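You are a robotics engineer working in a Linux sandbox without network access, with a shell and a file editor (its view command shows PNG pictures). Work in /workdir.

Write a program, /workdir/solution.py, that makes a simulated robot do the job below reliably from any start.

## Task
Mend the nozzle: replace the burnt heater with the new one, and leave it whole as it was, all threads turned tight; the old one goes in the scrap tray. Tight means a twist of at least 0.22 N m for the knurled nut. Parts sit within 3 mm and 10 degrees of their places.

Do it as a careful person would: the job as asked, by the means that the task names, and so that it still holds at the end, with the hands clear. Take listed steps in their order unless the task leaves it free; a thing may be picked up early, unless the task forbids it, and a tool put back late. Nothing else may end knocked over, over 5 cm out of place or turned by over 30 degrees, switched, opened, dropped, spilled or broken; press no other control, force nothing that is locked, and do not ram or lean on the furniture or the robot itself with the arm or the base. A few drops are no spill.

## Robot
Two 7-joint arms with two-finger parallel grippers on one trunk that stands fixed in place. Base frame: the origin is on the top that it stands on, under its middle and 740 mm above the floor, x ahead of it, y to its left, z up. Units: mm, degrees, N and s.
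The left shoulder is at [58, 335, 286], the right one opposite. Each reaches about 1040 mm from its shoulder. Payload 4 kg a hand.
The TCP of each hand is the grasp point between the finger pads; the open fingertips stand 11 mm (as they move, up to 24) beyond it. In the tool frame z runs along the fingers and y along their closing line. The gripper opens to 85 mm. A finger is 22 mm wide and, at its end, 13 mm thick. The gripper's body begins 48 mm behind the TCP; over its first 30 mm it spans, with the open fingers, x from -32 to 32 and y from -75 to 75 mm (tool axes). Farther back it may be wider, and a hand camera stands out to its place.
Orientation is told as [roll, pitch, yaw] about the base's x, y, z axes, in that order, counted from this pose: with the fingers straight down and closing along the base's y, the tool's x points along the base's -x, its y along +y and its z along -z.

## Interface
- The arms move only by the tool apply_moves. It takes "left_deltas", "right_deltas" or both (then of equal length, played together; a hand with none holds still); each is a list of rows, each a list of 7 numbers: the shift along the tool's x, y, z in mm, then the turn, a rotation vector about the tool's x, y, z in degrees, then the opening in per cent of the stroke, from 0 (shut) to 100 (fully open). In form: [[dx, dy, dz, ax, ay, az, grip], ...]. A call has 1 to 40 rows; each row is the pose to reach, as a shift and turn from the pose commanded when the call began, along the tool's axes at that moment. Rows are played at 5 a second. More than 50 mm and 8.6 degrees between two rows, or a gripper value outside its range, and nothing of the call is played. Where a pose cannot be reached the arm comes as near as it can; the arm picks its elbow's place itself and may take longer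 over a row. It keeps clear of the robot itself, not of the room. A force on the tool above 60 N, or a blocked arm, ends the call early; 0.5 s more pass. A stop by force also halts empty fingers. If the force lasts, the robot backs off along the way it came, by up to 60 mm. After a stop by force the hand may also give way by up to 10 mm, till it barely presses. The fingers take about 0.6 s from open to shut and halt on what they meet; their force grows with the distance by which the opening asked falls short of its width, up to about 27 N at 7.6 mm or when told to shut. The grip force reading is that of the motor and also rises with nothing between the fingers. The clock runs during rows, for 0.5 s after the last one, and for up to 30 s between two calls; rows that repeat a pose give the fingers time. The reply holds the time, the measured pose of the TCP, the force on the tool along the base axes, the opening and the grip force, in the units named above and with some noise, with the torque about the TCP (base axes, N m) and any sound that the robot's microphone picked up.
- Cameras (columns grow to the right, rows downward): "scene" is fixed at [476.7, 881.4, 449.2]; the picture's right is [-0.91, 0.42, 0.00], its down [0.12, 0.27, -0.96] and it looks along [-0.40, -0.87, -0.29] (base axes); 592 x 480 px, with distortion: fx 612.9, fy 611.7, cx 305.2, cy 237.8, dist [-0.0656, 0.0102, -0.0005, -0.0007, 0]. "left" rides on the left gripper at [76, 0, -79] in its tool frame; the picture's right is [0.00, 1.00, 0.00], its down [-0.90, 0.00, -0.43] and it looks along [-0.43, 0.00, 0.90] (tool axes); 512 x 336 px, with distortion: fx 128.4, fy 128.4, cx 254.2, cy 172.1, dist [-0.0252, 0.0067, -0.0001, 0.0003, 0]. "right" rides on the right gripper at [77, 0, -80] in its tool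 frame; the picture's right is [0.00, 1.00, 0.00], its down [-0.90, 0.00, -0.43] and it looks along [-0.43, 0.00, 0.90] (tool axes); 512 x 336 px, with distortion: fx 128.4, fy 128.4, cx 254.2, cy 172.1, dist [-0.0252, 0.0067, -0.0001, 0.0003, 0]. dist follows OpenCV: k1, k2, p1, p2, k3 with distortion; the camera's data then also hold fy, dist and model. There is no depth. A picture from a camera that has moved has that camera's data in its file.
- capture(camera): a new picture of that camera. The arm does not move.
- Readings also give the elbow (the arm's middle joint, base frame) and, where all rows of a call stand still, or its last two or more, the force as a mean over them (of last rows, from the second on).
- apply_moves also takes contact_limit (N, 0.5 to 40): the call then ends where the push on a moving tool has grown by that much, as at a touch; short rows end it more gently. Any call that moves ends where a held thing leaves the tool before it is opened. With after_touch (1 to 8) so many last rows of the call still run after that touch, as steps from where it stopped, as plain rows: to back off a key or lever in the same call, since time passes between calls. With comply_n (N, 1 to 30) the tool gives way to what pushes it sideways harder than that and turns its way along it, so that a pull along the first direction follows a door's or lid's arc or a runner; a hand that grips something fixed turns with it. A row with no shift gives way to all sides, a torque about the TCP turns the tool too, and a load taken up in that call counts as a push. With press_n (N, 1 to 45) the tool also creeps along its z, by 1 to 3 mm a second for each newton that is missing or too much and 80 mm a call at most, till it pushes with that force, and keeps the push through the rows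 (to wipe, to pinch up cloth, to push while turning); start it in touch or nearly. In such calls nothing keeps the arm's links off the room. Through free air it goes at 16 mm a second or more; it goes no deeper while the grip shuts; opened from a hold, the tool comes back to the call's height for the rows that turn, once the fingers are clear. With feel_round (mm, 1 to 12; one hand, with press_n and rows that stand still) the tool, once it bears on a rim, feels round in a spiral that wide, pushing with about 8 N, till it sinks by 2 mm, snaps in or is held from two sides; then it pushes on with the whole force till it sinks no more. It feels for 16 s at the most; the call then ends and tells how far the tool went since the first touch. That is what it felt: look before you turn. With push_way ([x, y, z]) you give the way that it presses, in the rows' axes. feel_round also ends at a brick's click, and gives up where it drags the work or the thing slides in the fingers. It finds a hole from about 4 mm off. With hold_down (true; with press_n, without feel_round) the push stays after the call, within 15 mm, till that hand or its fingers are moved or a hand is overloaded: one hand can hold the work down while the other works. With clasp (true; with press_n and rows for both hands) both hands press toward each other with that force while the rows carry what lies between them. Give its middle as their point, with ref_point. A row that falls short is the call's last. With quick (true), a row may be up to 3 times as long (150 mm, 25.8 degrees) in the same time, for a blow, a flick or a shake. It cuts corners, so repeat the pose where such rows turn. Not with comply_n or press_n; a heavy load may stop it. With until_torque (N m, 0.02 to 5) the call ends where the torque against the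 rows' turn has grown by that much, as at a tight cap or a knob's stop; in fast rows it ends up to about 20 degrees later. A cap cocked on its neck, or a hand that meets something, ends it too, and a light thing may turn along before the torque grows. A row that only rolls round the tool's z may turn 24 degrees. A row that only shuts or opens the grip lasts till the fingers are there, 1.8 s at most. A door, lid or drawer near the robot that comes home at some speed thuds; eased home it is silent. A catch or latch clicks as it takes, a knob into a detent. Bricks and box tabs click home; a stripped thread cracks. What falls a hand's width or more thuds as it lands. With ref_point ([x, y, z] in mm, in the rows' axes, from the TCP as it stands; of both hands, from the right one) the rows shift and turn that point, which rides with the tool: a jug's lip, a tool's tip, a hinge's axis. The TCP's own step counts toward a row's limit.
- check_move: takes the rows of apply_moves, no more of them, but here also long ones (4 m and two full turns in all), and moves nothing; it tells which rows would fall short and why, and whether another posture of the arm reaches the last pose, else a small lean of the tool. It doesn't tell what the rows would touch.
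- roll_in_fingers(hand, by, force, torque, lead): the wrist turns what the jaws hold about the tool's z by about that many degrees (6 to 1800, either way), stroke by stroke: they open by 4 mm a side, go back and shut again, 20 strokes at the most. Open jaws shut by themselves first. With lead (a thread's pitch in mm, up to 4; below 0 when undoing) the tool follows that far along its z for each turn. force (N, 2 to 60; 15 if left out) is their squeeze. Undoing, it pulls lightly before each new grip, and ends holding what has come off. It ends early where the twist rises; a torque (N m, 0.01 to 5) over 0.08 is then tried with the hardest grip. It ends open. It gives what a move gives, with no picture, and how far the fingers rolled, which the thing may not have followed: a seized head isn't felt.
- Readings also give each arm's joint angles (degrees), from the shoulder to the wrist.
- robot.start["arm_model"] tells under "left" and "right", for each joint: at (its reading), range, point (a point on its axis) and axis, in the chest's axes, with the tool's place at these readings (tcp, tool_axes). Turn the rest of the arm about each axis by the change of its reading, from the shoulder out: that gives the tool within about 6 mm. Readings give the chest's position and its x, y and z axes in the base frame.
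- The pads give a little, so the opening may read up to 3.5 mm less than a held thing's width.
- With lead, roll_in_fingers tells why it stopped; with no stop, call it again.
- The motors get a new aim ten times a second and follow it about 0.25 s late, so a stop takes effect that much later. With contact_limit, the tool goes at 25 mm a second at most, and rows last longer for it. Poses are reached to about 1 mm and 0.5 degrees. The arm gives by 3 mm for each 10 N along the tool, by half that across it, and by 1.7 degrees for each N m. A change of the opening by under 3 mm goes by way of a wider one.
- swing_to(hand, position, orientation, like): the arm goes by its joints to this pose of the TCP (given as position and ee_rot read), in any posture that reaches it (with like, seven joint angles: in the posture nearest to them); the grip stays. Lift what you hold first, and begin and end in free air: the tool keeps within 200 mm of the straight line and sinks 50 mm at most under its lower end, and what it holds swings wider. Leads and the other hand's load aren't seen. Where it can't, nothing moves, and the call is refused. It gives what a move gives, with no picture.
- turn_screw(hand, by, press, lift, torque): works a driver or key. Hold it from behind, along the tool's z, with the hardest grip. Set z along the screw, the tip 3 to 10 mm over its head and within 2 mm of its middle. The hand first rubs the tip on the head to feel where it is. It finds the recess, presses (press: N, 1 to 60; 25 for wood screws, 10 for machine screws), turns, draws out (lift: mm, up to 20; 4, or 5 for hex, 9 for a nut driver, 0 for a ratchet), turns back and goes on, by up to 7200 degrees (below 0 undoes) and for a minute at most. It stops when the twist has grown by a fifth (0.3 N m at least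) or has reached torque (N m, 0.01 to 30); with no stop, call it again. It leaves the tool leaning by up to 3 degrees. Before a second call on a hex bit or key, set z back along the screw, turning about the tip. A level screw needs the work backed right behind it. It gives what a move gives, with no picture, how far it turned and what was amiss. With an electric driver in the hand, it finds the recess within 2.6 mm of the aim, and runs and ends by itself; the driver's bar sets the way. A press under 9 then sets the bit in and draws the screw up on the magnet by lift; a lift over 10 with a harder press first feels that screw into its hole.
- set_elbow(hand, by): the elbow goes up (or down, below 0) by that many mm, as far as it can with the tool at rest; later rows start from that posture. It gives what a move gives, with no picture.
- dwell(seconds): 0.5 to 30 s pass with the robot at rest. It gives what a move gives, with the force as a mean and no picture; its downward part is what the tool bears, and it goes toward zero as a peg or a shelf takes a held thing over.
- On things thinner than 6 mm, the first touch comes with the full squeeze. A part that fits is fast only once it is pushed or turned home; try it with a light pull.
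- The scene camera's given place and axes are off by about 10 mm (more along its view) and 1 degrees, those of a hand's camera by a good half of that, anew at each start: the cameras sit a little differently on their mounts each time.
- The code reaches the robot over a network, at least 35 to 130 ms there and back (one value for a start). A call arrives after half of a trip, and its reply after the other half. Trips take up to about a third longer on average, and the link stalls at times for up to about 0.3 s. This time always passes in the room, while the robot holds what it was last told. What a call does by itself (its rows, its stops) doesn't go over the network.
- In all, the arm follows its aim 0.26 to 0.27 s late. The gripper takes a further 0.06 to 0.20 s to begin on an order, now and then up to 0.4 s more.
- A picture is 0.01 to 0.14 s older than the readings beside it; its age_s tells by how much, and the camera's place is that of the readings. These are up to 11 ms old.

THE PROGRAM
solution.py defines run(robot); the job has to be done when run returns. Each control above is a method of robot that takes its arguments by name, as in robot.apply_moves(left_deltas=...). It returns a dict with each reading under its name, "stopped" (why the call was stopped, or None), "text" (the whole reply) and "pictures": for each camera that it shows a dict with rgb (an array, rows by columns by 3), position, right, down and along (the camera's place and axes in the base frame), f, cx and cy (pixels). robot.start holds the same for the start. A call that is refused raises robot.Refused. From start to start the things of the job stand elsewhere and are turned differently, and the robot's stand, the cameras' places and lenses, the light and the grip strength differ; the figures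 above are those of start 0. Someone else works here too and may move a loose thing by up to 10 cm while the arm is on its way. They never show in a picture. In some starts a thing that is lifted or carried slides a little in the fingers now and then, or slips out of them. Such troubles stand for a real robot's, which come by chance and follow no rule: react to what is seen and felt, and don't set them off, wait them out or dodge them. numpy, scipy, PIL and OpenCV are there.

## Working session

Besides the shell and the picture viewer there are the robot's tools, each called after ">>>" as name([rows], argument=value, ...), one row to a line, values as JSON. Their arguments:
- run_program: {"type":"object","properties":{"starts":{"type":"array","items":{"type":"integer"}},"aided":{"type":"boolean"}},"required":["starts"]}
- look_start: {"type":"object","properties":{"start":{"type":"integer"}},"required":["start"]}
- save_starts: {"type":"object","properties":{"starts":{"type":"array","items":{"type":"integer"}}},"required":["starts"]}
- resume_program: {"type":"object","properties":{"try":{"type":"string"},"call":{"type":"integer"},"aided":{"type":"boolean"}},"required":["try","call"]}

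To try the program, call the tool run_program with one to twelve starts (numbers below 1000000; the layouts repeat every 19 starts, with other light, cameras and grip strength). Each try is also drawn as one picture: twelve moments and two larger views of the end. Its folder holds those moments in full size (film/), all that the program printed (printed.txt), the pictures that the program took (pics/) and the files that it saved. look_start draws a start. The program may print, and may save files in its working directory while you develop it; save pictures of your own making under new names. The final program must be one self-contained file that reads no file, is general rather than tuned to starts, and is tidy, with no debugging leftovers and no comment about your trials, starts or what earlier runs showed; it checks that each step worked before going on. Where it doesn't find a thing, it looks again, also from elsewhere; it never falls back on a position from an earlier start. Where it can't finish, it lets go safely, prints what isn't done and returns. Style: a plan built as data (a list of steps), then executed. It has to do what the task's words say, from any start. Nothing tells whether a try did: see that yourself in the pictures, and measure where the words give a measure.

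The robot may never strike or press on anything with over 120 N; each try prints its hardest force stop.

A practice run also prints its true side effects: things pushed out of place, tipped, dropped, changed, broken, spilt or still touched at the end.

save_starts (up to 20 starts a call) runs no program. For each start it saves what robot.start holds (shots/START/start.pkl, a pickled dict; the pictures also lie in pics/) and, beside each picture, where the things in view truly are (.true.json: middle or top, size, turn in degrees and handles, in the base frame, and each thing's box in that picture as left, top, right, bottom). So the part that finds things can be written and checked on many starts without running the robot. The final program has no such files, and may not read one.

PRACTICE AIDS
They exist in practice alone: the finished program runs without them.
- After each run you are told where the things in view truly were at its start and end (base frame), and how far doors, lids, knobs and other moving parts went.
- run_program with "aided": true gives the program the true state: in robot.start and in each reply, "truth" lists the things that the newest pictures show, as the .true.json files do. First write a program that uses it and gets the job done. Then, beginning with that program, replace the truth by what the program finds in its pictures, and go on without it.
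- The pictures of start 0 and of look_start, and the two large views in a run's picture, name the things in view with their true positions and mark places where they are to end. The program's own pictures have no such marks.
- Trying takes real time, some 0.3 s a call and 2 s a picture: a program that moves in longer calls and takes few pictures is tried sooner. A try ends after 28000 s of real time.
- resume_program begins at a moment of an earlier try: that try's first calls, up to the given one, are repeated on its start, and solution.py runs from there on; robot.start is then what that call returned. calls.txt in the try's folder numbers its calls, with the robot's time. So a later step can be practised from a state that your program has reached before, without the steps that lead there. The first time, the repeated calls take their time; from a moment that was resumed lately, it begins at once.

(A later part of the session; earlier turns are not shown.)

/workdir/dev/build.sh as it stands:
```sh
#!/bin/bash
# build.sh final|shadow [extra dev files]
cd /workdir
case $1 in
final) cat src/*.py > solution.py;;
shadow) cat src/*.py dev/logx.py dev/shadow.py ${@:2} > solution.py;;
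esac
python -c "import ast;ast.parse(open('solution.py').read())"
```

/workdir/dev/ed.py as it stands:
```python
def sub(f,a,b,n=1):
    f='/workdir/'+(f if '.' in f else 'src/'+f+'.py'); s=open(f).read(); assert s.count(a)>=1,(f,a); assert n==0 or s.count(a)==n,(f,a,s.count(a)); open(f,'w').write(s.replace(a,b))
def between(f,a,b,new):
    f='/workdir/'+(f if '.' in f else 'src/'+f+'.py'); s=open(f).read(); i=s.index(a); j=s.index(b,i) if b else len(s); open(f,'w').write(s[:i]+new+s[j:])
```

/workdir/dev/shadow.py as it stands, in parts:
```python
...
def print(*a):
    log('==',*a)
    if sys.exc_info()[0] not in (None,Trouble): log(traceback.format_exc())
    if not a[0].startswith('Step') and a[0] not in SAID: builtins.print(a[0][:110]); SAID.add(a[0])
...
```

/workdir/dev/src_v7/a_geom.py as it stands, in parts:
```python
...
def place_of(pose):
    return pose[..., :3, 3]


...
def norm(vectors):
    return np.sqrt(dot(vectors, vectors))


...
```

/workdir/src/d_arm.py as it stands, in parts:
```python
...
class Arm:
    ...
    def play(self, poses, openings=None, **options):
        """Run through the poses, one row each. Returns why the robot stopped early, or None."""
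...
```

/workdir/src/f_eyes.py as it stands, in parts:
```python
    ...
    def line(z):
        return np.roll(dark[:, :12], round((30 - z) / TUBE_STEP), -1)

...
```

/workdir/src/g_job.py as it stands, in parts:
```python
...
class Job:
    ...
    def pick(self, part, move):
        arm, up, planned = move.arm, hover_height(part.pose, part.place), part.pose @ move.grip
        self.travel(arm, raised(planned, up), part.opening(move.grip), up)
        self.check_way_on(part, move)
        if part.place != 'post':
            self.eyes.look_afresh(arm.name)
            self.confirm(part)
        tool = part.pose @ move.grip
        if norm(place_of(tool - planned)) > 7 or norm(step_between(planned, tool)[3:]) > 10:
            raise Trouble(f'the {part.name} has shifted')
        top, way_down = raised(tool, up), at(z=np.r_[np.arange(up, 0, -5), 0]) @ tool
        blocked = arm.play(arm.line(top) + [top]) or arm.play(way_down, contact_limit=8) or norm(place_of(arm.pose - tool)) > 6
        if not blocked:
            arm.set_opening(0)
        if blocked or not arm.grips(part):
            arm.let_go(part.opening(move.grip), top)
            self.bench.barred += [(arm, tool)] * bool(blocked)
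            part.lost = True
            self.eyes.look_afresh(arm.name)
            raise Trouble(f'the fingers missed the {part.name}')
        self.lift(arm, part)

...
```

```bash
cd /workdir && export OMP_NUM_THREADS=1 && python dev/fake.py 2>&1 | tail -25; cat dev/tq.py; cat dev/shadow.py; cat dev/lg.sh; awk 'length>125' src/*.py
```

```text
0 right [130. 390.] [ 80. 100.] rows 1989.5 5s
1 left [330. 590.] [ 170. -150.] rows 1976.5 5s
   new heater bench right -10 [  64. -503.  127.   70.  -30.] [ -15. -173.   57.  -40.  -30.]
2 left [160. 240.] [ 170. -250.] rows 2690.0 16s
3 left [160. 240.] [ 170. -250.] rows 2399.0 11s
4 left [330. 590.] [ 170. -150.] rows 1950.5 5s
5 left [330. 590.] [ 170. -150.] rows 1963.5 5s
6 right [130. 390.] [130. 150.] rows 2018.5 5s
7 right [130. 390.] [130. 100.] rows 1889.5 5s
   new heater post right 3 [ 114.   18.  129. -140.   -0.] [170. 250. 109. -96.  -0.]
8 right [120. 200.] [170. 250.] rows 2346.0 7s
9 right [120. 200.] [170. 250.] rows 2444.0 8s
10 right [130. 390.] [ 80. 100.] rows 1973.5 5s
   new heater post left 3 [  97. -226.  129. -150.   -0.] [ 120. -100.  109.   74.   -0.]
11 left [330. 590.] [ 120. -100.] rows 1994.5 5s
12 right [140. 400.] [ 80. 150.] rows 1972.5 4s
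13 right [120. 260.] [130. 200.] rows 2196.0 5s
   new heater bench right -8 [ 141. -542.  129.  110.  -15.] [ 259. -106.   59. -180.  -15.]
14 left [160. 240.] [ 170. -250.] rows 2802.0 20s
15 left [330. 590.] [ 120. -100.] rows 1922.5 7s
16 right [130. 390.] [ 30. 100.] rows 2020.5 25s
17 left [330. 590.] [ 120. -100.] rows 1920.5 5s
18 left [340. 600.] [ 230. -250.] rows 1963.5 7s

_st=Job.stroke
def stroke(s,start,turns,until=None):
    u=s.undone; r=_st(s,start,turns,until)
    if until and (r or until>0.4):
        s.eyes.look_afresh(s.bench.worker.name); log('TQ   until',until,'turned %.0f'%(s.undone-u),bool(r),'w',s.bench.worker.width,'f',s.bench.worker.reading('finger_force'),'nut',SPY.truth['knurled nut']['yaw'])
    return r
Job.stroke=stroke


TN={'nut':'knurled nut','ring':'clamp ring','guard':'heat guard','burnt heater':'burnt heater','new heater':'heater','scrap tray':'scrap tray','leaflet':'leaflet','nozzle':'knurled nut'}
SPY=None
np.set_printoptions(suppress=True,precision=1,linewidth=200)
def true_pose(t,th):
    if th.name=='scrap tray': return at(*t.get('top',t.get('centre'))[:2],0,t['yaw'])
    if th.name=='leaflet': return at(*t['centre'][:2],0,t['yaw'])@at(0,-96.5,0)
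    if th.name=='nozzle': return at(*t['centre'][:2],0,t['yaw']-90)
    return at(*t['centre'],t['yaw']-90)@at(-11.5*(th.key=='plug'),0,-th.height/2)
def err(th,pose):
    t=SPY.truth.get(TN[th.name])
    if pose is None or t is None: return f'{th.name} pose={None if pose is None else np.r_[place_of(pose),yaw_of(pose)]} truth={t}'
    if 20<t.get('tilt',0) or pose[2,2]<0.8: return f'{th.name} FALLEN mid={th.middle(pose)} axis={pose[:3,2].round(2).tolist()} truth={t}'
    P=true_pose(t,th); return f'{th.name} at {place_of(pose)} err {place_of(pose-P)} yaw {wrap(yaw_of(pose)-yaw_of(P)):.1f} tilt {np.degrees(np.arccos(min(pose[2,2],1))):.1f}/{t.get("tilt")}'
def hook(cls,name,after=None,before=None):
    f=getattr(cls,name)
    def g(s,*a,**k):
        b=before(s,*a) if before else None; t=time.time(); r=f(s,*a,**k)
        if after: log(name,after(s,r,b,*a),'%.1fs'%(time.time()-t))
        return r
    setattr(cls,name,g)
_rating=rating; RAT=[]
def rating(*a):
    r=_rating(*a); RAT.append(round(float(r),2)); return r
def rats():
    r=list(RAT); RAT.clear(); return r
def tag(s,cam):
    B=s.bench; SPY.tag=dict(things={n:(p.place,p.pose,p.lost,getattr(p,'tumbled',0)) for n,p in B.things.items()},mounts=dict(s.mounts),hold={a.name:(a.part.name,a.hold) for a in B.arms if a.part},fresh=not s.views,why=[f.function for f in inspect.stack()[2:6]])
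import inspect,sys,traceback
hook(Eyes,'look',before=tag)
hook(Eyes,'locate',lambda s,r,b,th,*a:f'{(th.name+' lost') if th.lost else err(th,th.pose)} {th.place} glimpse={r} {rats()}')
hook(Eyes,'confirm',lambda s,r,b,th:f'{r} {err(th,th.pose)} moved {place_of(th.pose-b)} {rats()}',lambda s,th:th.pose)
hook(Eyes,'measure_nozzle',lambda s,r,b,c:f"{err(s.bench.things['nozzle'],s.bench.post)}")
hook(Eyes,'calibrate',lambda s,r,b,c,*a:f"{c} mount {step_between(np.eye(4),s.mounts.get(c,np.eye(4)))} {rats()}")
hook(Eyes,'check_hold',lambda s,r,b,a:f'{err(a.part,a.pose@a.hold)} change {step_between(b,a.hold)} {rats()}',lambda s,a:a.hold.copy())
hook(Eyes,'with_plug',lambda s,r,b,p,*pose:f'{r[1]} {err(p,r[0])}')
hook(Eyes,'lying_guard',lambda s,r,b,p,a:f'{r[0]:.2f} mid {p.middle(r[1])} axis {r[1][:3,2].round(2).tolist()}')
hook(Job,'feel_for_fork',lambda *a:'ok')
hook(Job,'feel_for_slot',lambda *a:'ok')
hook(Job,'turn_to_stop',lambda s,r,b,a,seat,d:f'{d:.0f} {r} above {(a.pose@a.hold)[2,3]-seat[2,3]:.1f}')
hook(Job,'lower',lambda s,r,b,a,g:f'{a.part.name} above {r:.1f}')
hook(Job,'stroke',lambda s,r,b,*a:f'undone {s.undone:.0f} {bool(r)}')
hook(Bench,'choose_worker',lambda s,r,b:f'{s.worker.name} {s.work_yaws[[0,-1]]}')
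for n in('next_move','move_from_hand'): hook(Bench,n,lambda s,r,b,*a:f'{r.arm.name} {r.place} score {r.score:.0f} put {tool_numbers(r.goal@r.grip)}')
def print(*a):
    log('==',*a)
    if sys.exc_info()[0] not in (None,Trouble): log(traceback.format_exc())
    if not a[0].startswith('Step') and a[0] not in SAID: builtins.print(a[0][:110]); SAID.add(a[0])
SAID=set(); RESUME=None; STEP=[0]; STATES=open('states.pkl','wb')
def getstate(J):
    B=J.bench
    return dict(call=SPY.calls,step=STEP[0],things={n:(p.place,p.pose,p.lost,getattr(p,'tumbled',0),getattr(p,'seated',0)) for n,p in B.things.items()},mounts=J.eyes.mounts,worker=B.worker and B.worker.name,yaws=B.work_yaws,nut=J.undone,arms={a.name:(a.aim,a.opening,a.part and a.part.name,a.hold) for a in J.arms})
def setstate(J,S):
    B=J.bench
    for n,v in S['things'].items(): p=B.things[n]; p.place,p.pose,p.lost,p.tumbled,p.seated=(*v,v[0]=='post')[:5]
    J.eyes.mounts=S['mounts']; B.work_yaws=S['yaws']; J.undone=S['nut']
    for a in J.arms:
        if a.name==S['worker']: B.worker=a
        if a.name in S['arms']: a.aim,a.opening,n,a.hold=S['arms'][a.name]; a.part=B.things.get(n)
def prelude(J): pass
_init=Job.__init__
def init(J,robot):
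    _init(J,robot); SPY.onstate=lambda:(pickle.dump(getstate(J),STATES),STATES.flush())
    if RESUME: setstate(J,RESUME); SPY.calls=RESUME['call']; J.recover(); prelude(J)
Job.__init__=init
_attempt=attempt
def attempt(job,step,arguments,tries):
    k=[i for i,p in enumerate(PLAN) if p[1] is step and list(p[2:])==list(arguments)][0]; STEP[0]=k
    if RESUME and k<RESUME['step']: return True
    return _attempt(job,step,arguments,tries)
_run=run
def run(robot):
    global SPY
    if RESUME:
        for k,v in RESUME['start'].items(): robot.start.setdefault(k,v)
    SPY=Spy(robot)
    try: _run(SPY)
    except SystemExit: pass
    except Exception:
        log(traceback.format_exc()); builtins.print(traceback.format_exc()[-400:])
#!/bin/bash
# lg.sh run [width]: the log without plain moves
grep -vE '^   #[0-9]+ (apply|swing|set_e)[^S]*$|^   #[0-9]+ snap' /workdir/runs/$1*/log.txt | sed -E "s/'name': '[a-z ]*', //; s/'size': [^]]*\], //; s/, 'foot_top_z[^}]*//; s/  +/ /g; s/\{'head pan[^}]*\}//; s/'(centre|yaw|tilt)': //g; s/\.0([],}])/\1/g; s/ F\[[^]]*\]//; s/^ #[0-9]+ check \(row [0-9]+: ([^;(]*).*/ check \1/; s/ [0-9.]+s$//" | uniq -c | sed -E 's/^ +1 //' | cut -c1-${2:-210}
        blocked = arm.play(arm.line(top) + [top]) or arm.play(way_down, contact_limit=8) or norm(place_of(arm.pose - tool)) > 6
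```

```bash
cd /workdir && export OMP_NUM_THREADS=1 && cat > dev/t.py <<'E'
exec(open('/workdir/dev/ed.py').read())
sub('g_job','''        blocked = arm.play(arm.line(top) + [top]) or arm.play(way_down, contact_limit=8) or norm(place_of(arm.pose - tool)) > 6
''','''        why = arm.play(arm.line(top) + [top]) or arm.play(way_down, contact_limit=8)
        blocked = bool(why) or norm(place_of(arm.pose - tool)) > 6
''')
sub('g_job','[(arm, tool)] * bool(blocked)','[(arm, tool)] * blocked')
E
python dev/t.py; python - <<'E'
import numpy as np
print([1]*(False or np.float64(7)>6) if False else None)
try: print([1]*(np.float64(7)>6))
except Exception as e: print('ERR',e)
E
```

```text
None
ERR can't multiply sequence by non-int of type 'numpy.bool'
```

```bash
cd /workdir && export OMP_NUM_THREADS=1 && cat > dev/t.py <<'E'
exec(open('/workdir/dev/ed.py').read())
sub('g_job','''        blocked = bool(why) or norm(place_of(arm.pose - tool)) > 6
''','''        blocked = bool(why or norm(place_of(arm.pose - tool)) > 6)
''')
E
python dev/t.py; bash dev/build.sh shadow dev/tq.py
```

```text
(no output)
```

>>> run_program(starts=[230,231,232,233,234,236], aided=true)

```text
start 230: the program ran to its end; ended at 775 s after 292 calls; force stops 0; side effects: none; picture: runs/045_start230/film.png
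truly, at the start (base frame, mm): heater middle [54.0, -498.0, 25.0], turned -82.0 degrees; heat guard middle [170.0, -250.0, 80.0], turned -90.0 degrees; clamp ring middle [170.0, -250.0, 115.0], turned -90.0 degrees; knurled nut middle [170.0, -250.0, 126.0], turned -90.0 degrees; burnt heater middle [158.0, -250.0, 75.0], turned -90.0 degrees; scrap tray top [150.0, 30.0, 4.0], turned -93.0 degrees; leaflet middle [387.0, -261.0, 133.0], turned -89.0 degrees; resin remover can middle [595.0, 130.0, 91.0], turned -78.0 degrees
truly, at the end (base frame, mm): heat guard middle [170.0, -251.0, 80.0], turned -90.0 degrees; clamp ring middle [170.0, -251.0, 114.0], turned -90.0 degrees; knurled nut middle [170.0, -250.0, 126.0], turned -124.0 degrees; burnt heater middle [138.0, 32.0, 29.0], turned -90.0 degrees; scrap tray top [150.0, 30.0, 4.0], turned -93.0 degrees
The nozzle is mended.

start 231: the program ran to its end; ended at 666 s after 257 calls; force stops 0; side effects: none; picture: runs/045_start231/film.png
truly, at the start (base frame, mm): heater middle [40.0, -173.0, 25.0], turned -24.0 degrees; heat guard middle [170.0, -250.0, 80.0], turned -90.0 degrees; clamp ring middle [170.0, -250.0, 115.0], turned -90.0 degrees; knurled nut middle [170.0, -250.0, 126.0], turned -90.0 degrees; burnt heater middle [158.0, -250.0, 75.0], turned -90.0 degrees; scrap tray top [150.0, 30.0, 4.0], turned -93.0 degrees; resin remover can middle [595.0, 130.0, 91.0], turned -78.0 degrees; leaflet middle [442.0, -266.0, 133.0], turned -99.0 degrees
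truly, at the end (base frame, mm): heater middle [158.0, -250.0, 75.0], turned -91.0 degrees; heat guard middle [170.0, -250.0, 80.0], turned -90.0 degrees; clamp ring middle [170.0, -251.0, 114.0], turned -90.0 degrees; knurled nut middle [170.0, -250.0, 126.0], turned -123.0 degrees; burnt heater middle [138.0, 28.0, 29.0], turned -90.0 degrees; scrap tray top [150.0, 30.0, 4.0], turned -93.0 degrees
The nozzle is mended.

start 232: the program ran to its end; ended at 4077 s after 586 calls; force stops 0; side effects: nz guard on the floor; picture: runs/045_start232/film.png
truly, at the start (base frame, mm): heater middle [33.0, -206.0, 25.0], turned 161.0 degrees; heat guard middle [170.0, -150.0, 80.0], turned -90.0 degrees; clamp ring middle [170.0, -150.0, 115.0], turned -90.0 degrees; knurled nut middle [170.0, -150.0, 126.0], turned -90.0 degrees; burnt heater middle [158.0, -150.0, 75.0], turned -90.0 degrees; scrap tray top [150.0, 130.0, 4.0], turned -93.0 degrees; leaflet middle [397.0, -192.0, 133.0], turned -93.0 degrees; resin remover can middle [595.0, 230.0, 91.0], turned -78.0 degrees
truly, at the end (base frame, mm): heater middle [158.0, -150.0, 75.0], turned -88.0 degrees; heat guard middle [225.0, -177.0, -715.0], turned 9.0 degrees; clamp ring middle [206.0, -270.0, 5.0], turned -90.0 degrees; knurled nut middle [123.0, 5.0, 8.0], turned -20.0 degrees; burnt heater middle [138.0, 132.0, 29.0], turned -89.0 degrees; scrap tray top [150.0, 130.0, 4.0], turned -93.0 degrees
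Trouble: the left arm did not get there: stopped in row 12 (left hand): the held thing left the tool; the comm
Trouble: the guard did not come up: stopped in row 10 (left hand): the held thing left the tool; the commanded
Trouble: the guard did not come up: stopped in row 8 (left hand): the held thing left the tool; the commanded 
Trouble: the left arm did not get there: there is no clear way.
Trouble: the guard is nowhere to be seen.
Not done: refit the heat guard; refit the clamp ring; screw the nut on tight; take the hands away.

start 233: the program ran to its end; ended at 559 s after 207 calls; force stops 0; side effects: none; picture: runs/045_start233/film.png
truly, at the start (base frame, mm): heater middle [317.0, -137.0, 25.0], turned 57.0 degrees; heat guard middle [170.0, -150.0, 80.0], turned -90.0 degrees; clamp ring middle [170.0, -150.0, 115.0], turned -90.0 degrees; knurled nut middle [170.0, -150.0, 126.0], turned -90.0 degrees; burnt heater middle [158.0, -150.0, 75.0], turned -90.0 degrees; scrap tray top [150.0, 130.0, 4.0], turned -93.0 degrees; leaflet middle [519.0, -203.0, 133.0], turned -83.0 degrees
truly, at the end (base frame, mm): heater middle [159.0, -150.0, 75.0], turned -89.0 degrees; heat guard middle [171.0, -149.0, 80.0], turned -88.0 degrees; clamp ring middle [169.0, -150.0, 114.0], turned -90.0 degrees; knurled nut middle [170.0, -150.0, 126.0], turned 72.0 degrees; burnt heater middle [138.0, 130.0, 29.0], turned -91.0 degrees; scrap tray top [150.0, 130.0, 4.0], turned -93.0 degrees
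The nozzle is mended.

start 234: the program ran to its end; ended at 921 s after 315 calls; force stops 0; side effects: none; picture: runs/045_start234/film.png
truly, at the start (base frame, mm): heater middle [192.0, 312.0, 25.0], turned -40.0 degrees; heat guard middle [130.0, 150.0, 80.0], turned 90.0 degrees; clamp ring middle [130.0, 150.0, 115.0], turned 90.0 degrees; knurled nut middle [130.0, 150.0, 126.0], turned 90.0 degrees; burnt heater middle [142.0, 150.0, 75.0], turned 90.0 degrees; scrap tray top [150.0, -130.0, 4.0], turned 87.0 degrees; scrap tray middle [150.0, -130.0, 15.0], turned 87.0 degrees
truly, at the end (base frame, mm): heater middle [142.0, 150.0, 75.0], turned 90.0 degrees; heat guard middle [130.0, 150.0, 80.0], turned 86.0 degrees; clamp ring middle [130.0, 150.0, 114.0], turned 89.0 degrees; knurled nut middle [130.0, 150.0, 126.0], turned 118.0 degrees; burnt heater middle [160.0, -131.0, 29.0], turned 90.0 degrees; scrap tray top [150.0, -130.0, 4.0], turned 87.0 degrees
Trouble: the right arm did not get there: stopped in row 10 (right hand): the held thing left the tool; the co
Trouble: the right arm did not get there: there is no clear way.
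Trouble: the new heater did not come up: stopped in row 7 (right hand): the held thing left the tool; the comm
Trouble: the guard is not where it was.
The nozzle is mended.

start 236: the program ran to its end; ended at 664 s after 279 calls; force stops 0; side effects: none; picture: runs/045_start236/film.png
truly, at the start (base frame, mm): heater middle [106.0, 26.0, 25.0], turned -134.0 degrees; heat guard middle [170.0, 250.0, 80.0], turned -90.0 degrees; clamp ring middle [170.0, 250.0, 115.0], turned -90.0 degrees; knurled nut middle [170.0, 250.0, 126.0], turned -90.0 degrees; burnt heater middle [158.0, 250.0, 75.0], turned -90.0 degrees; scrap tray top [150.0, 530.0, 4.0], turned -93.0 degrees; leaflet middle [494.0, 342.0, 133.0], turned -74.0 degrees; resin remover can middle [595.0, 630.0, 91.0], turned -78.0 degrees
truly, at the end (base frame, mm): heater middle [158.0, 250.0, 75.0], turned -90.0 degrees; heat guard middle [169.0, 250.0, 80.0], turned -90.0 degrees; clamp ring middle [170.0, 250.0, 114.0], turned -90.0 degrees; knurled nut middle [170.0, 250.0, 126.0], turned -76.0 degrees; scrap tray top [150.0, 530.0, 4.0], turned -93.0 degrees
Trouble: the right arm did not get there: there is no clear way.
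The nozzle is mended.
```

```bash
cd /workdir; bash dev/lg.sh 045_start232 230 | grep -n "" | sed -n '1,400p' | awk '/Step 13/{f=1} f' | head -120
```

```text
74:== Step 13: refit the heat guard.
75:next_move left post score 25 put [ 169.3 -149.8 109. 110. 0. ]
76:confirm True guard at [ 60.8 -114.7 -0. ] err [-0.2 -0.7 -0. ] yaw 0.1 tilt 0.0/0 moved [0.2 0.3 0. ] [0.49]
77: #146 apply l t408/622 p[62.0 -115.7 128.7] r[-0.1 0.0 109.9] T0.00 w0.1 q[90 30 1 102 0 48 -19] STOP 8: the held thing left the tool {'heard': 'thud'}
78:== Trouble: the guard did not come up: stopped in row 8 (left hand): the held thing left the tool; the commanded pose is now the measured one.
79:lying_guard 0.26 mid [-103.5 10.2 26. ] axis [-1, 0.02, 0]
80:locate guard lost hand glimpse=None [0.22, 0.22, 0.24]
81:lying_guard 0.37 mid [-66.2 51.2 26. ] axis [-0.57, -0.82, 0]
82:locate guard lost hand glimpse=None [0.16, 0.16, 0.21]
83:lying_guard 0.37 mid [-66.4 51.6 26. ] axis [-0.57, -0.82, 0]
84:locate guard lost hand glimpse=None [0.22, 0.22, 0.22]
85:lying_guard 0.07 mid [ 185.6 -240.9 26. ] axis [-0.86, -0.51, 0]
86:locate guard lost hand glimpse=None [0.22, 0.22, 0.31]
87:lying_guard 0.00 mid [ 181.9 -266.2 26. ] axis [-0.08, 1, 0]
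88:locate guard lost hand glimpse=None [0.16, 0.18, 0.21]
89:== Trouble: the left arm did not get there: there is no clear way.
90:lying_guard 0.07 mid [ 183.7 -240.5 26. ] axis [-0.89, -0.46, 0]
91:locate guard lost hand glimpse=None [0.21, 0.17, 0.19]
92:lying_guard 0.06 mid [ 179. -282.5 26. ] axis [0.33, 0.94, 0]
93:locate guard lost hand glimpse=None [0.19, 0.21, 0.19]
94:lying_guard 0.07 mid [ 109. -164.1 26. ] axis [1, 0.09, 0]
95:locate guard lost hand glimpse=None [0.21, 0.2, 0.18]
96:lying_guard 0.05 mid [ 193.8 -228.6 26. ] axis [0.98, 0.19, 0]
97:locate guard lost hand glimpse=None [0.23, 0.18, 0.2]
98:lying_guard 0.03 mid [ 144. -145.9 38. ] axis [0.19, 0.98, 0]
99:locate guard lost hand glimpse=None [0.32, 0.16, 0.15]
100:lying_guard 0.00 mid [-65.4 -82.4 26. ] axis [-0.98, 0.18, 0]
101:locate guard lost hand glimpse=None [0.08, 0.1, 0.1]
102:lying_guard 0.00 mid [105.9 -82.4 26. ] axis [0.8, 0.6, 0]
103:locate guard lost hand glimpse=None [0.21, 0.19, 0.21]
104:lying_guard 0.18 mid [165.5 172.8 30. ] axis [0.1, 0.99, 0]
105:locate guard lost hand glimpse=None [0.21, 0.16, 0.21]
106:lying_guard 0.14 mid [ -74.3 -533.7 26. ] axis [-0.16, 0.99, 0]
107:locate guard lost hand glimpse=None [0.07, 0.11, 0.11]
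108:lying_guard 0.11 mid [427.2 60.8 26. ] axis [-0.73, 0.69, 0]
109:locate guard lost hand glimpse=None [0.29, 0.2, 0.28]
110:== Trouble: the guard is nowhere to be seen.
111:lying_guard 0.02 mid [ -79. -189.1 26. ] axis [-0.91, 0.41, 0]
112:locate guard lost hand glimpse=None [0.2, 0.17, 0.17]
113:== Trouble: the left arm did not get there: there is no clear way.
114:lying_guard 0.07 mid [-151.5 -276.5 26. ] axis [-0.11, -0.99, 0]
115:locate guard lost hand glimpse=None [0.2, 0.14, 0.18]
116:lying_guard 0.03 mid [ 245.9 -175.6 26. ] axis [-0.7, -0.71, 0]
117:locate guard lost hand glimpse=None [0.23, 0.24, 0.27]
118:lying_guard 0.17 mid [171.6 91. 30. ] axis [-0.35, 0.94, 0]
119:locate guard lost hand glimpse=None [0.22, 0.22, 0.2]
120:lying_guard 0.14 mid [171.6 91. 30. ] axis [-0.35, 0.94, 0]
121:locate guard lost hand glimpse=None [0.27, 0.28, 0.21]
122:lying_guard 0.03 mid [ 271. -343.5 26. ] axis [1, 0, 0]
123:locate guard lost hand glimpse=None [0.2, 0.18, 0.2]
124:lying_guard 0.07 mid [ -82.2 -220. 26. ] axis [0.99, 0.16, 0]
125:locate guard lost hand glimpse=None [0.11, 0.11, 0.1]
126:lying_guard 0.04 mid [ 9.9 -400.7 26. ] axis [1, 0.02, 0]
127:locate guard lost hand glimpse=None [0.2, 0.22, 0.2]
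128:lying_guard 0.21 mid [170.2 169.1 30. ] axis [0.11, 0.99, 0]
129:locate guard lost hand glimpse=None [0.2, 0.17, 0.19]
130:lying_guard 0.11 mid [ 186. -230.3 26. ] axis [0.99, 0.14, 0]
131:locate guard lost hand glimpse=None [0.16, 0.09, 0.1]
132:lying_guard 0.14 mid [ 122.1 -178.4 38. ] axis [1, 0.08, 0]
133:locate guard lost hand glimpse=None [0.27, 0.27, 0.16]
134:== Trouble: the guard is nowhere to be seen.
135:lying_guard 0.01 mid [ 219.5 -184.4 26. ] axis [-0.71, -0.7, 0]
136:locate guard lost hand glimpse=None [0.19, 0.19, 0.18]
137:lying_guard 0.04 mid [91.8 30.9 26. ] axis [-0.12, -0.99, 0]
138:locate guard lost hand glimpse=None [0.19, 0.18, 0.18]
139:lying_guard 0.11 mid [113.1 41.4 26. ] axis [-0.06, 1, 0]
140:locate guard lost hand glimpse=None [0.19, 0.18, 0.18]
141:lying_guard 0.12 mid [113.5 41. 26. ] axis [-0.01, 1, 0]
142:locate guard lost hand glimpse=None [0.18, 0.18, 0.18]
143:lying_guard 0.01 mid [ 149.2 -229.8 26. ] axis [-1, 0.04, 0]
144:locate guard lost hand glimpse=None [0.18, 0.19, 0.17]
145:lying_guard 0.01 mid [-54.8 -48.4 26. ] axis [0.96, -0.29, 0]
146:locate guard lost hand glimpse=None [0.1, 0.23, 0.1]
147:lying_guard 0.02 mid [109.1 -57. 26. ] axis [-0.88, 0.48, 0]
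148:locate guard lost hand glimpse=None [0.17, 0.21, 0.21]
149:lying_guard 0.04 mid [117.7 101.5 30. ] axis [0.21, 0.98, 0]
150:locate guard lost hand glimpse=None [0.27, 0.17, 0.17]
151:lying_guard 0.03 mid [ -88.6 -201.1 26. ] axis [-1, 0, 0]
152:locate guard lost hand glimpse=None [0.11, 0.11, 0.13]
153:lying_guard 0.11 mid [181.4 172.4 30. ] axis [-0.1, 1, 0]
154:locate guard lost hand glimpse=None [0.16, 0.26, 0.16]
155:== Trouble: the guard is nowhere to be seen.
156:lying_guard 0.04 mid [-93.6 5.4 26. ] axis [0.91, 0.42, 0]
157:locate guard lost hand glimpse=None [0.19, 0.18, 0.2]
158:lying_guard 0.04 mid [-93.6 5.4 26. ] axis [0.91, 0.42, 0]
159:locate guard lost hand glimpse=None [0.18, 0.2, 0.21]
160:lying_guard 0.04 mid [ 248.1 -167.5 26. ] axis [-0.2, -0.98, 0]
161:locate guard lost hand glimpse=None [0.18, 0.19, 0.2]
162:lying_guard 0.04 mid [ 162. -277.5 26. ] axis [0.72, 0.7, 0]
163:locate guard lost hand glimpse=None [0.29, 0.2, 0.29]
164:lying_guard 0.03 mid [ 280.3 -310.7 26. ] axis [0.89, -0.45, 0]
165:locate guard lost hand glimpse=None [0.17, 0.14, 0.16]
166:lying_guard 0.09 mid [-97.2 11.5 26. ] axis [0.88, 0.47, 0]
167:locate guard lost hand glimpse=None [0.1, 0.25, 0.08]
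168:lying_guard 0.13 mid [ -7.3 -251.6 26. ] axis [-0.03, -1, 0]
169:locate guard lost hand glimpse=None [0.2, 0.22, 0.2]
170:lying_guard 0.12 mid [-54.7 317.1 26. ] axis [-0.98, 0.18, 0]
171:locate guard lost hand glimpse=None [0.19, 0.26, 0.19]
172:lying_guard 0.01 mid [ -59.5 -228.8 26. ] axis [0.97, 0.25, 0]
173:locate guard lost hand glimpse=None [0.13, 0.11, 0.1]
174:lying_guard 0.02 mid [143.2 -64.9 26. ] axis [-0.97, -0.22, 0]
175:locate guard lost hand glimpse=None [0.27, 0.19, 0.2]
176:== Trouble: the guard is nowhere to be seen.
177:lying_guard 0.00 mid [ 195.7 -221.6 26. ] axis [1, -0.03, 0]
178:locate guard lost hand glimpse=None [0.17, 0.2, 0.14]
179:lying_guard 0.11 mid [96.3 40.3 26. ] axis [-0.02, 1, 0]
180:locate guard lost hand glimpse=None [0.18, 0.2, 0.18]
181:lying_guard 0.11 mid [114.1 38.3 26. ] axis [-0.01, 1, 0]
182:locate guard lost hand glimpse=None [0.18, 0.28, 0.14]
183:lying_guard 0.09 mid [172.3 77.2 30. ] axis [0.94, 0.34, 0]
184:locate guard lost hand glimpse=None [0.18, 0.18, 0.18]
185:lying_guard 0.04 mid [ 184.6 -265.8 26. ] axis [0.92, 0.38, 0]
186:locate guard lost hand glimpse=None [0.17, 0.27, 0.18]
187:lying_guard 0.01 mid [ 42.4 -39.4 26. ] axis [0.21, 0.98, 0]
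188:locate guard lost hand glimpse=None [0.26, 0.27, 0.1]
189:lying_guard 0.03 mid [ 281.3 -305.9 26. ] axis [0.89, -0.46, 0]
190:locate guard lost hand glimpse=None [0.19, 0.27, 0.18]
191:lying_guard 0.20 mid [150.3 173.1 30. ] axis [0.08, 1, 0]
192:locate guard lost hand glimpse=None [0.3, 0.18, 0.18]
193:lying_guard 0.16 mid [ 184. -243.5 26. ] axis [0.86, 0.51, 0]
```

View /workdir/runs/045_start232/film.png

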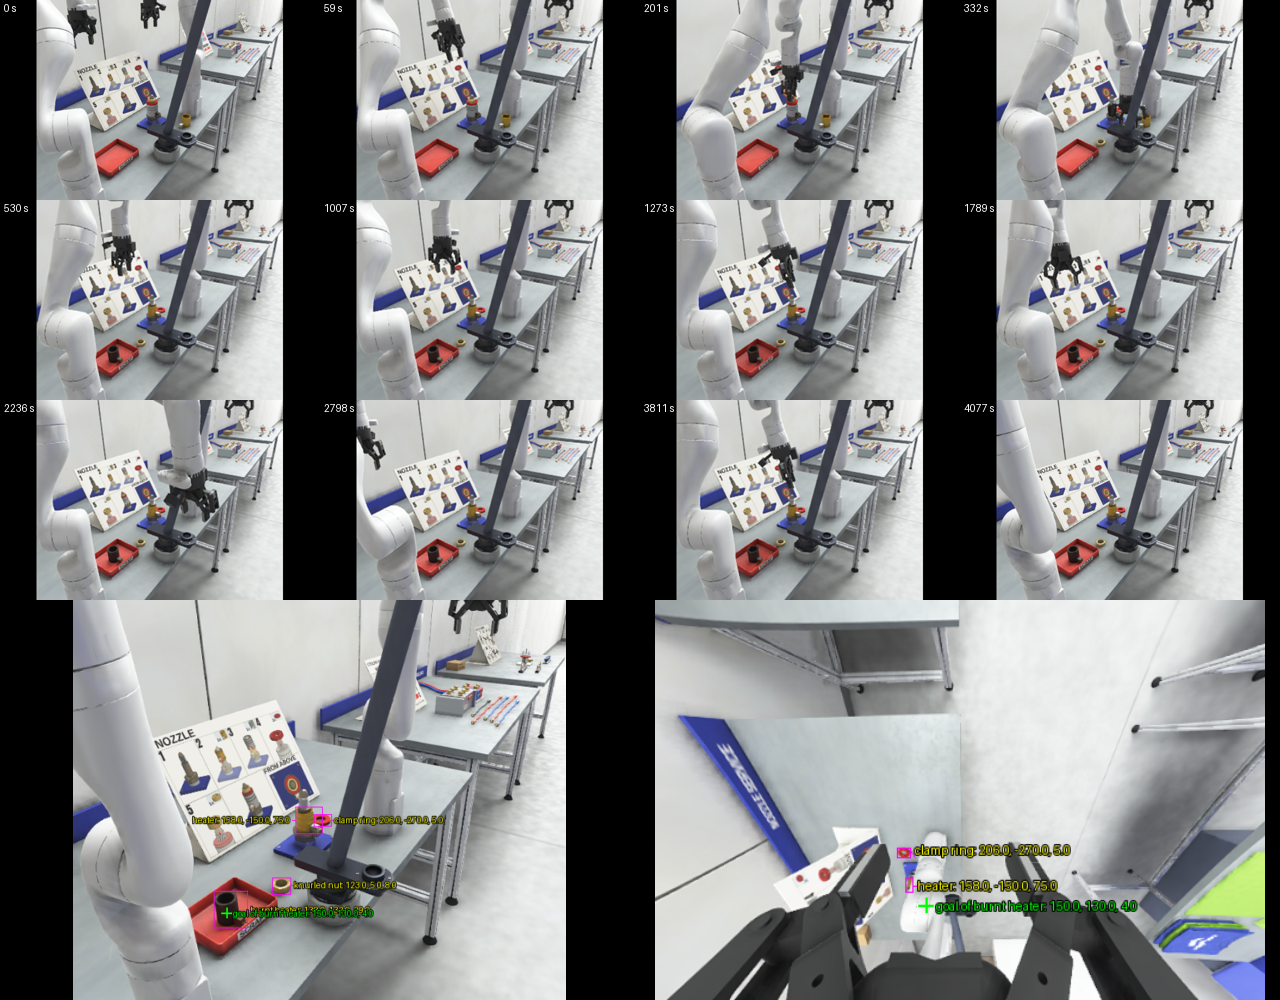

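```bash
cd /workdir && for s in 230 231 233 234 236; do echo "--- $s"; grep TQ runs/045_start$s/log.txt; done; bash dev/lg.sh 045_start232 230 | awk '/Step 8/{f=1} /Step 13/{f=0} f' | grep -v stroke | head -60
```

```text
--- 230
TQ   until 0.3 turned -35 True w 36.0 f 35.2 nut -116.0
TQ   until 0.5 turned -16 True w 35.8 f 36.0 nut -124.0
TQ   until 0.5 turned -15 True w 36.1 f 36.0 nut -124.0
TQ   until 0.3 turned -1 True w 36.8 f 35.7 nut -124.0
--- 231
TQ   until 0.3 turned -37 True w 35.7 f 27.5 nut -118.0
TQ   until 0.5 turned -14 True w 36.0 f 26.0 nut -123.0
TQ   until 0.5 turned -14 True w 35.6 f 25.3 nut -123.0
TQ   until 0.3 turned -0 True w 36.7 f 27.9 nut -123.0
--- 233
TQ   until 0.3 turned -8 True w 36.1 f 34.6 nut 79.0
TQ   until 0.5 turned -13 True w 35.9 f 32.7 nut 72.0
TQ   until 0.5 turned -14 True w 35.9 f 31.3 nut 72.0
TQ   until 0.3 turned -1 True w 36.9 f 34.6 nut 72.0
--- 234
TQ   until 0.3 turned -1 True w 36.1 f 28.3 nut 127.0
TQ   until 0.5 turned -38 False w 36.1 f 28.4 nut 118.0
TQ   until 0.5 turned -8 True w 35.5 f 29.0 nut 118.0
TQ   until 0.3 turned -8 True w 36.1 f 26.6 nut 118.0
--- 236
TQ   until 0.3 turned -35 True w 35.5 f 27.2 nut -66.0
TQ   until 0.5 turned -17 True w 36.0 f 24.9 nut -76.0
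TQ   until 0.5 turned -17 True w 36.2 f 24.6 nut -76.0
TQ   until 0.3 turned -16 True w 35.5 f 24.1 nut -76.0
== Step 8: unscrew the nut and set it aside.
 #56 apply l t210/333 p[170.2 -150.0 149.2] r[0.1 0.2 -169.4] T0.05 w35.7 q[102 38 41 92 -27 60 -64] STOP 3: touch 
move_from_hand left bench score 29 put [ 168.7 -30.3 24.7 -130. -0. ]
 #62 apply l t227/354 p[169.1 -28.4 94.9] r[0.0 -0.1 -130] T-0.03 w0.2 q[107 34 48 119 -37 44 -86] STOP 12: the held thing left the tool 
== Trouble: the left arm did not get there: stopped in row 12 (left hand): the held thing left the tool; the commanded pose is now the measured one.
locate nut lost hand glimpse=[122.5 5.8 6.9] [0.54, 0.42, 0.54]
locate nut FALLEN mid=[122.3 5.6 6.9] axis=[0, 0, 1] truth={[123, 5, 8], -20, 180} bench glimpse=[122.3 5.6 6.9] [0.6, 0.6, 0.34]
== Step 9: set the clamp ring aside.
next_move left bench score 24 put [ 205.5 -269.8 22.4 80. -0. ]
check_hold ring at [ 206.2 -271.5 70.1] err [ 0.2 0.5 -0.4] yaw -0.1 tilt 0.1/0 change [ 0. 0. 0. -0. -0. 0.] [0.57, 0.59]
 #79 apply l t269/412 p[205.7 -270.3 22.1] r[0.1 -0.1 79.8] T-0.02 w51.2 q[76 58 0 66 -1 56 24] STOP 20: touch 
lower ring above -0.1
confirm True ring at [ 205.2 -271. 0. ] err [-0.8 -1. -0.5] yaw 0.1 tilt 0.0/0 moved [-0.3 -1.2 0. ] [0.57]
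== Step 10: set the heat guard aside.
next_move left bench score 25 put [ 61.2 -114. 59. 110. -0. ]
 #88 apply l t285/435 p[169.2 -149.7 190] r[-0.2 0.0 110] T-0.02 w0.2 q[82 31 8 88 -4 62 -3] STOP 10: the held thing left the tool 
== Trouble: the guard did not come up: stopped in row 10 (left hand): the held thing left the tool; the commanded pose is now the measured one.
lying_guard 0.20 mid [150.5 -33.7 26. ] axis [-1, -0.02, 0]
locate guard lost hand glimpse=[ 169.3 -149.8 79.4] [0.27, 0.27, 0.18, 0.46]
lying_guard 0.18 mid [ 274.8 -334.8 26. ] axis [0.99, 0.12, 0]
locate guard at [ 169.3 -149.8 50. ] err [0.3 0.2 0. ] yaw 0.1 tilt 0.0/0 post glimpse=[ 169.3 -149.8 79.4] [0.21, 0.21, 0.17, 0.52]
next_move left bench score 25 put [ 61.2 -114. 59. 110. -0. ]
check_hold guard at [ 60.9 -113.2 69.2] err [-0.1 -0.2 0.2] yaw 0.1 tilt 0.1/0 change [0. 0. 0. 0. 0. 0.] [0.43, 0.46]
 #105 apply l t332/509 p[60.8 -113.6 59.2] r[0.0 -0.1 109.9] T0.03 w51.2 q[91 37 2 106 -2 37 -17] STOP 19: touch 
lower guard above 0.2
confirm True guard at [ 60.6 -115. -0. ] err [-0.4 -1. -0. ] yaw 0.1 tilt 0.0/0 moved [-0.6 -1. 0. ] [0.49]
== Step 11: put the burnt heater in the scrap tray.
next_move left tray score 17 put [151.7 128.4 63. 120. -15. ]
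check_hold burnt heater at [150.1 130.9 73.6] err [ 0.6 -0.3 -0.4] yaw -1.0 tilt 0.1/0 change [ 0. -0. 0. 0. -0. -0.] [0.5, 0.52]
confirm True scrap tray at [150.3 129.4 0. ] err [ 0.3 -0.6 0. ] yaw -0.1 tilt 0.0/0 moved [ 0.9 -3.1 0. ] [0.5]
 #119 apply l t359/550 p[151.5 129.1 63.3] r[0.1 -15.0 119.9] T0.00 w40.8 q[68 28 5 133 -6 35 2] STOP 19: touch 
lower burnt heater above -0.3
confirm True burnt heater at [149. 132.4 4. ] err [-0.5 0.2 0. ] yaw -0.9 tilt 0.0/0 moved [-0.4 -0.1 0. ] [0.52]
confirm True scrap tray at [150.3 129.5 0. ] err [ 0.3 -0.5 0. ] yaw -0.1 tilt 0.0/0 moved [-0. 0.1 0. ] [0.6]
== Step 12: fit the new heater.
next_move left post score 7 put [ 169.3 -149.8 109. 80.4 -0. ]
confirm True new heater at [ 29. -217.4 0. ] err [-0.2 -0.5 0. ] yaw -1.3 tilt 0.0/0 moved [0.5 0.5 0. ] [0.56]
check_hold new heater at [ 172. -149.9 163.9] err [ 0.5 -0.1 -0.1] yaw -1.3 tilt 0.1/0 change [-0. -0. 0. -0. 0. 0.] [0.46, 0.46]
 #134 apply l t387/593 p[169.9 -147.7 117.8] r[-0.3 0.3 80.4] T-0.04 w39.9 q[75 36 -3 94 2 50 21] STOP 25: touch 
lower new heater above 8.5
 #135 apply l t388/595 p[170.0 -147.6 117.7] r[-0.2 0.2 80.4] T0.00 w39.9 q[75 36 -3 94 2 50 21] STOP 4: the torque grew by the amount asked 
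turn_to_stop 12 True above 8.4
 #136 apply l t391/601 p[170.2 -148.6 109.1] r[-0.2 0.5 73.8] T-0.03 w39.6 q[74 37 -5 94 4 49 26] STOP 11: the torque grew by the amount asked 
turn_to_stop -12 True above -0.2
turn_to_stop 3 False above -0.2
feel_for_fork ok
```

```bash
cd /workdir && bash dev/lg.sh 045_start234 200 | awk '/Step 8/{f=1} f' | grep -v -e ^stroke -e TQ -e turn_to_stop -e 'STOP.*touch' -e "torque" | head -120
```

```text
== Step 8: unscrew the nut and set it aside.
move_from_hand right bench score 29 put [ 22.5 149.6 24.7 30. -0. ]
check_hold nut at [ 23. 148.7 69.9] err [-0. -0.3 0.4] yaw -5.1 tilt 0.1/0 change [ 0. 0. 0. 0. 0. -0.] [0.54, 0.57]
lower nut above 0.6
confirm True nut at [ 20.6 149.3 0. ] err [-0.4 0.3 -0.5] yaw -5.0 tilt 0.0/0 moved [-1.1 0.1 0. ] [0.62]
== Step 9: set the clamp ring aside.
next_move right bench score 20 put [178.6 30.3 22.4 130. -0. ]
check_hold ring at [178.1 27.7 69.2] err [ 0.1 -0.3 -0.3] yaw 0.3 tilt 0.0/0 change [-0. 0. 0. -0. 0. -0.] [0.67, 0.69]
lower ring above -0.2
confirm True ring at [178.9 32.6 0. ] err [-0.1 0.6 -0.5] yaw 0.4 tilt 0.0/0 moved [0.3 2.3 0. ] [0.62]
== Step 10: set the heat guard aside.
next_move right bench score 19 put [-14.7 221. 59. 20. -0. ]
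check_hold guard at [-12.9 221.2 69.5] err [ 0.1 0.2 -0.5] yaw 0.1 tilt 0.3/0 change [ 0. 0. 0. 0. 0. -0.] [0.4, 0.42]
lower guard above 0.2
confirm True guard at [-14.8 220.6 0. ] err [-0.8 -0.4 0. ] yaw 0.4 tilt 0.0/0 moved [-0.1 -0.3 0. ] [0.68]
== Step 11: put the burnt heater in the scrap tray.
next_move right tray score 16 put [ 151. -126.5 63. -120. -15. ]
check_hold burnt heater at [ 148.7 -131.6 75. ] err [ 0.2 -0.6 0. ] yaw 0.2 tilt 0.2/0 change [ 0. 0. 0. -0. 0. -0.] [0.48, 0.47]
confirm True scrap tray at [ 150.3 -130.1 0. ] err [ 0.3 -0.1 0. ] yaw -0.2 tilt 0.0/0 moved [1.6 0.4 0. ] [0.53]
lower burnt heater above 0.1
confirm True burnt heater at [ 148.2 -130.9 4. ] err [-0.3 0.1 0. ] yaw 0.4 tilt 0.0/0 moved [-0.4 -0.4 0. ] [0.47]
confirm True scrap tray at [ 150.5 -130.2 0. ] err [ 0.5 -0.2 0. ] yaw 0.2 tilt 0.0/0 moved [ 0.2 -0.1 0. ] [0.62]
== Step 12: fit the new heater.
next_move right post score 23 put [129.8 150. 109. -10. -0. ]
confirm True new heater at [199.5 321. 0. ] err [0.2 0.2 0. ] yaw 0.4 tilt 0.0/0 moved [0.5 0.7 0. ] [0.52]
 #118 apply r t342/503 p[218.9 274.3 178.3] r[0.2 -2.0 -81.3] T0.02 w0.1 q[79 51 9 51 -6 80 26] STOP 10: the held thing left the tool 
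== Trouble: the right arm did not get there: stopped in row 10 (right hand): the held thing left the tool; the commanded pose is now the measured one.
with_plug True new heater FALLEN mid=[209.4 465.1 20.5] axis=[-0.82, 0.57, 0] truth={[203, 476, 16], 24, 90}
locate new heater lost hand glimpse=[209.4 465.1 20.5] [0.34, 0.21, 0.2]
with_plug False new heater FALLEN mid=[213. 480.8 20.5] axis=[0.41, -0.91, -0] truth={[203, 476, 16], 24, 90}
locate new heater lost hand glimpse=[213. 480.8 20.5] [0.51, 0.51, 0.51]
with_plug True new heater FALLEN mid=[212.8 481.1 20.5] axis=[0.41, -0.91, -0] truth={[203, 476, 16], 24, 90}
locate new heater FALLEN mid=[212.8 481.1 20.5] axis=[0.41, -0.91, -0] truth={[203, 476, 16], 24, 90} bench glimpse=[212.8 481.1 20.5] [0.54, 0.27, 0.31]
next_move right post score 16 put [129.8 150. 109. 35.8 -0. ]
next_move right bench score 29 put [187.6 288.1 44.8 -30. 60. ]
== Trouble: the right arm did not get there: there is no clear way.
next_move right bench score -1 put [183.9 294.3 57.5 180. -30. ]
next_move left bench score -1 put [ 22. -164.6 47.8 -10. 45. ]
calibrate left mount [0. 0. 0. 0. 0. 0.] [0.48]
confirm True new heater FALLEN mid=[212.8 481.1 20.5] axis=[0.41, -0.91, -0] truth={[203, 476, 16], 24, 90} moved [0. 0. 0.] []
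check_hold new heater at [ 12.4 -162.2 71.5] err [ 0.8 -0.8 0.5] yaw 6.5 tilt 0.2/0 change [ 0. -0. 0. -0. 0. 0.] [0.34, 0.39]
lower new heater above 0.2
with_plug False new heater at [ 11. -161. 0.] err [1.4 2.4 0. ] yaw 5.0 tilt 0.0/0
locate new heater lost bench glimpse=[ 11. -161. 24.4] [0.37, 0.37, 0.4]
with_plug True new heater at [ 9.6 -162.8 0. ] err [0. 0.6 0. ] yaw 3.3 tilt 0.0/0
locate new heater at [ 9.6 -162.8 0. ] err [0. 0.6 0. ] yaw 3.3 tilt 0.0/0 bench glimpse=[ 9.6 -162.8 24.4] [0.53, 0.53, 0.31]
next_move right bench score -1 put [ 183.9 294.3 57.5 -180. -30. ]
confirm True new heater at [ 9.2 -163.4 0. ] err [-0.4 0. 0. ] yaw 3.3 tilt 0.0/0 moved [-0.5 -0.6 0. ] [0.58]
check_hold new heater at [176.3 294.2 68.4] err [ 0.4 0.2 -0.6] yaw 3.3 tilt 0.3/0 change [ 0. 0. 0. -0. 0. -0.] [0.52, 0.56]
lower new heater above -0.1
confirm True new heater at [174.9 294.7 0. ] err [-0. 0.6 0. ] yaw 3.3 tilt 0.0/0 moved [-1.9 0.4 0. ] [0.57]
next_move right post score 15 put [129.8 150. 109. 169.1 0. ]
confirm True new heater at [174.7 295.1 0. ] err [-0.2 1.1 0. ] yaw 3.3 tilt 0.0/0 moved [-0.2 0.4 0. ] [0.51]
 #176 apply r t556/796 p[173.1 294.4 118.3] r[-0.2 0.2 120.2] T0.02 w0.1 q[87 54 17 57 -14 71 -132] STOP 7: the held thing left the tool 
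== Trouble: the new heater did not come up: stopped in row 7 (right hand): the held thing left the tool; the commanded pose is now the measured one.
with_plug True new heater at [168.8 310.1 0. ] err [0.4 0.1 0. ] yaw -1.7 tilt 0.0/0
locate new heater lost hand glimpse=[168.8 310.1 24.4] [0.54, 0.54, 0.53]
with_plug True new heater at [168.9 310.2 -0. ] err [ 0.5 0.1 -0. ] yaw 0.4 tilt 0.0/0
locate new heater at [168.9 310.2 -0. ] err [ 0.5 0.1 -0. ] yaw 0.4 tilt 0.0/0 bench glimpse=[168.9 310.2 24.4] [0.56, 0.56, 0.36]
next_move right post score 4 put [129.8 150. 109. -89. 0. ]
      6  check the arm would meet the other arm
== Trouble: the right arm did not get there: there is no clear way.
next_move right post score 4 put [ 129.8 150. 109. -169. 0. ]
      6  check the arm would meet the other arm
== Trouble: the right arm did not get there: there is no clear way.
next_move right bench score -8 put [219.6 280.1 57.5 160. -30. ]
confirm True new heater at [168.9 310.1 -0. ] err [ 0.4 0.1 -0. ] yaw 0.4 tilt 0.0/0 moved [-0. -0.1 0. ] [0.57]
check_hold new heater at [212.1 283.4 70. ] err [ 0.5 0.3 -0. ] yaw 1.2 tilt 0.1/0 change [ 0. -0. -0. 0. -0. -0.] [0.56, 0.58]
lower new heater above 0.1
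confirm True new heater at [211.9 282.8 0. ] err [-0.7 -0.4 0. ] yaw 1.4 tilt 0.0/0 moved [-0.9 0.2 0. ] [0.59]
next_move right post score 24 put [ 129.8 150. 109. -169. 0. ]
confirm True new heater at [211.9 283.2 0. ] err [-0.7 0.1 0. ] yaw 1.4 tilt 0.0/0 moved [0. 0.4 0. ] [0.53]
check_hold new heater at [130.3 150.1 163.8] err [-0.2 -0.1 -0.2] yaw 1.3 tilt 0.1/0 change [ 0. -0. 0. 0. -0. 0.] [0.52, 0.52]
lower new heater above 0.1
feel_for_fork ok
== Step 13: refit the heat guard.
next_move right post score 20 put [129.8 150. 109. 20. -0. ]
confirm False guard at [-14.8 220.6 0. ] err [-58.8 9.6 0. ] yaw 5.4 tilt 0.0/0 moved [0. 0. 0.] [0.17]
== Trouble: the guard is not where it was.
lying_guard 0.35 mid [-76.3 21.5 26. ] axis [-1, 0.07, 0]
locate guard lost bench glimpse=[ 43. 211.1 29.4] [0.56, 0.25, 0.25]
lying_guard 0.26 mid [-74.3 7.3 26. ] axis [-1, 0.01, 0]
locate guard at [ 44. 211.1 0. ] err [-0. 0.1 0. ] yaw 5.4 tilt 0.0/0 bench glimpse=[ 44. 211.1 29.4] [0.59, 0.3, 0.3]
next_move right post score 8 put [129.8 150. 109. 40. -0. ]
confirm True guard at [ 43.6 210.9 0. ] err [-0.4 -0.1 0. ] yaw 5.4 tilt 0.0/0 moved [-0.3 -0.2 0. ] [0.61]
check_hold guard at [129.8 148.6 162.3] err [-0.2 -0.4 -0.7] yaw 4.8 tilt 0.1/0 change [-0. 0. 0. 0. -0. 0.] [0.46, 0.47]
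lower guard above -0.2
== Step 14: refit the clamp ring.
next_move right post score 25 put [129.8 150. 132.4 130. -0. ]
confirm True ring at [178.9 32.7 0. ] err [-0.1 0.7 -0.5] yaw 0.4 tilt 0.0/0 moved [0. 0.1 0. ] [0.62]
check_hold ring at [128.6 149.1 164.9] err [-0.4 0.1 0.4] yaw 1.6 tilt 0.1/0 change [-0. 0. 0. 0. 0. 0.] [0.63, 0.64]
lower ring above 0.1
== Step 15: screw the nut on tight.
next_move right post score 25 put [129.8 150. 149.8 30. -0. ]
confirm True nut at [ 20.8 148.7 0. ] err [-0.2 -0.3 -0.5] yaw -5.0 tilt 0.0/0 moved [ 0.1 -0.6 0. ] [0.64]
check_hold nut at [130.4 149.1 164.2] err [-0.6 0.1 -0.3] yaw -4.7 tilt 0.1/0 change [ 0. 0. 0. -0. 0. -0.] [0.54, 0.54]
lower nut above -0.0
== Step 16: take the hands away.
== The nozzle is mended.
```

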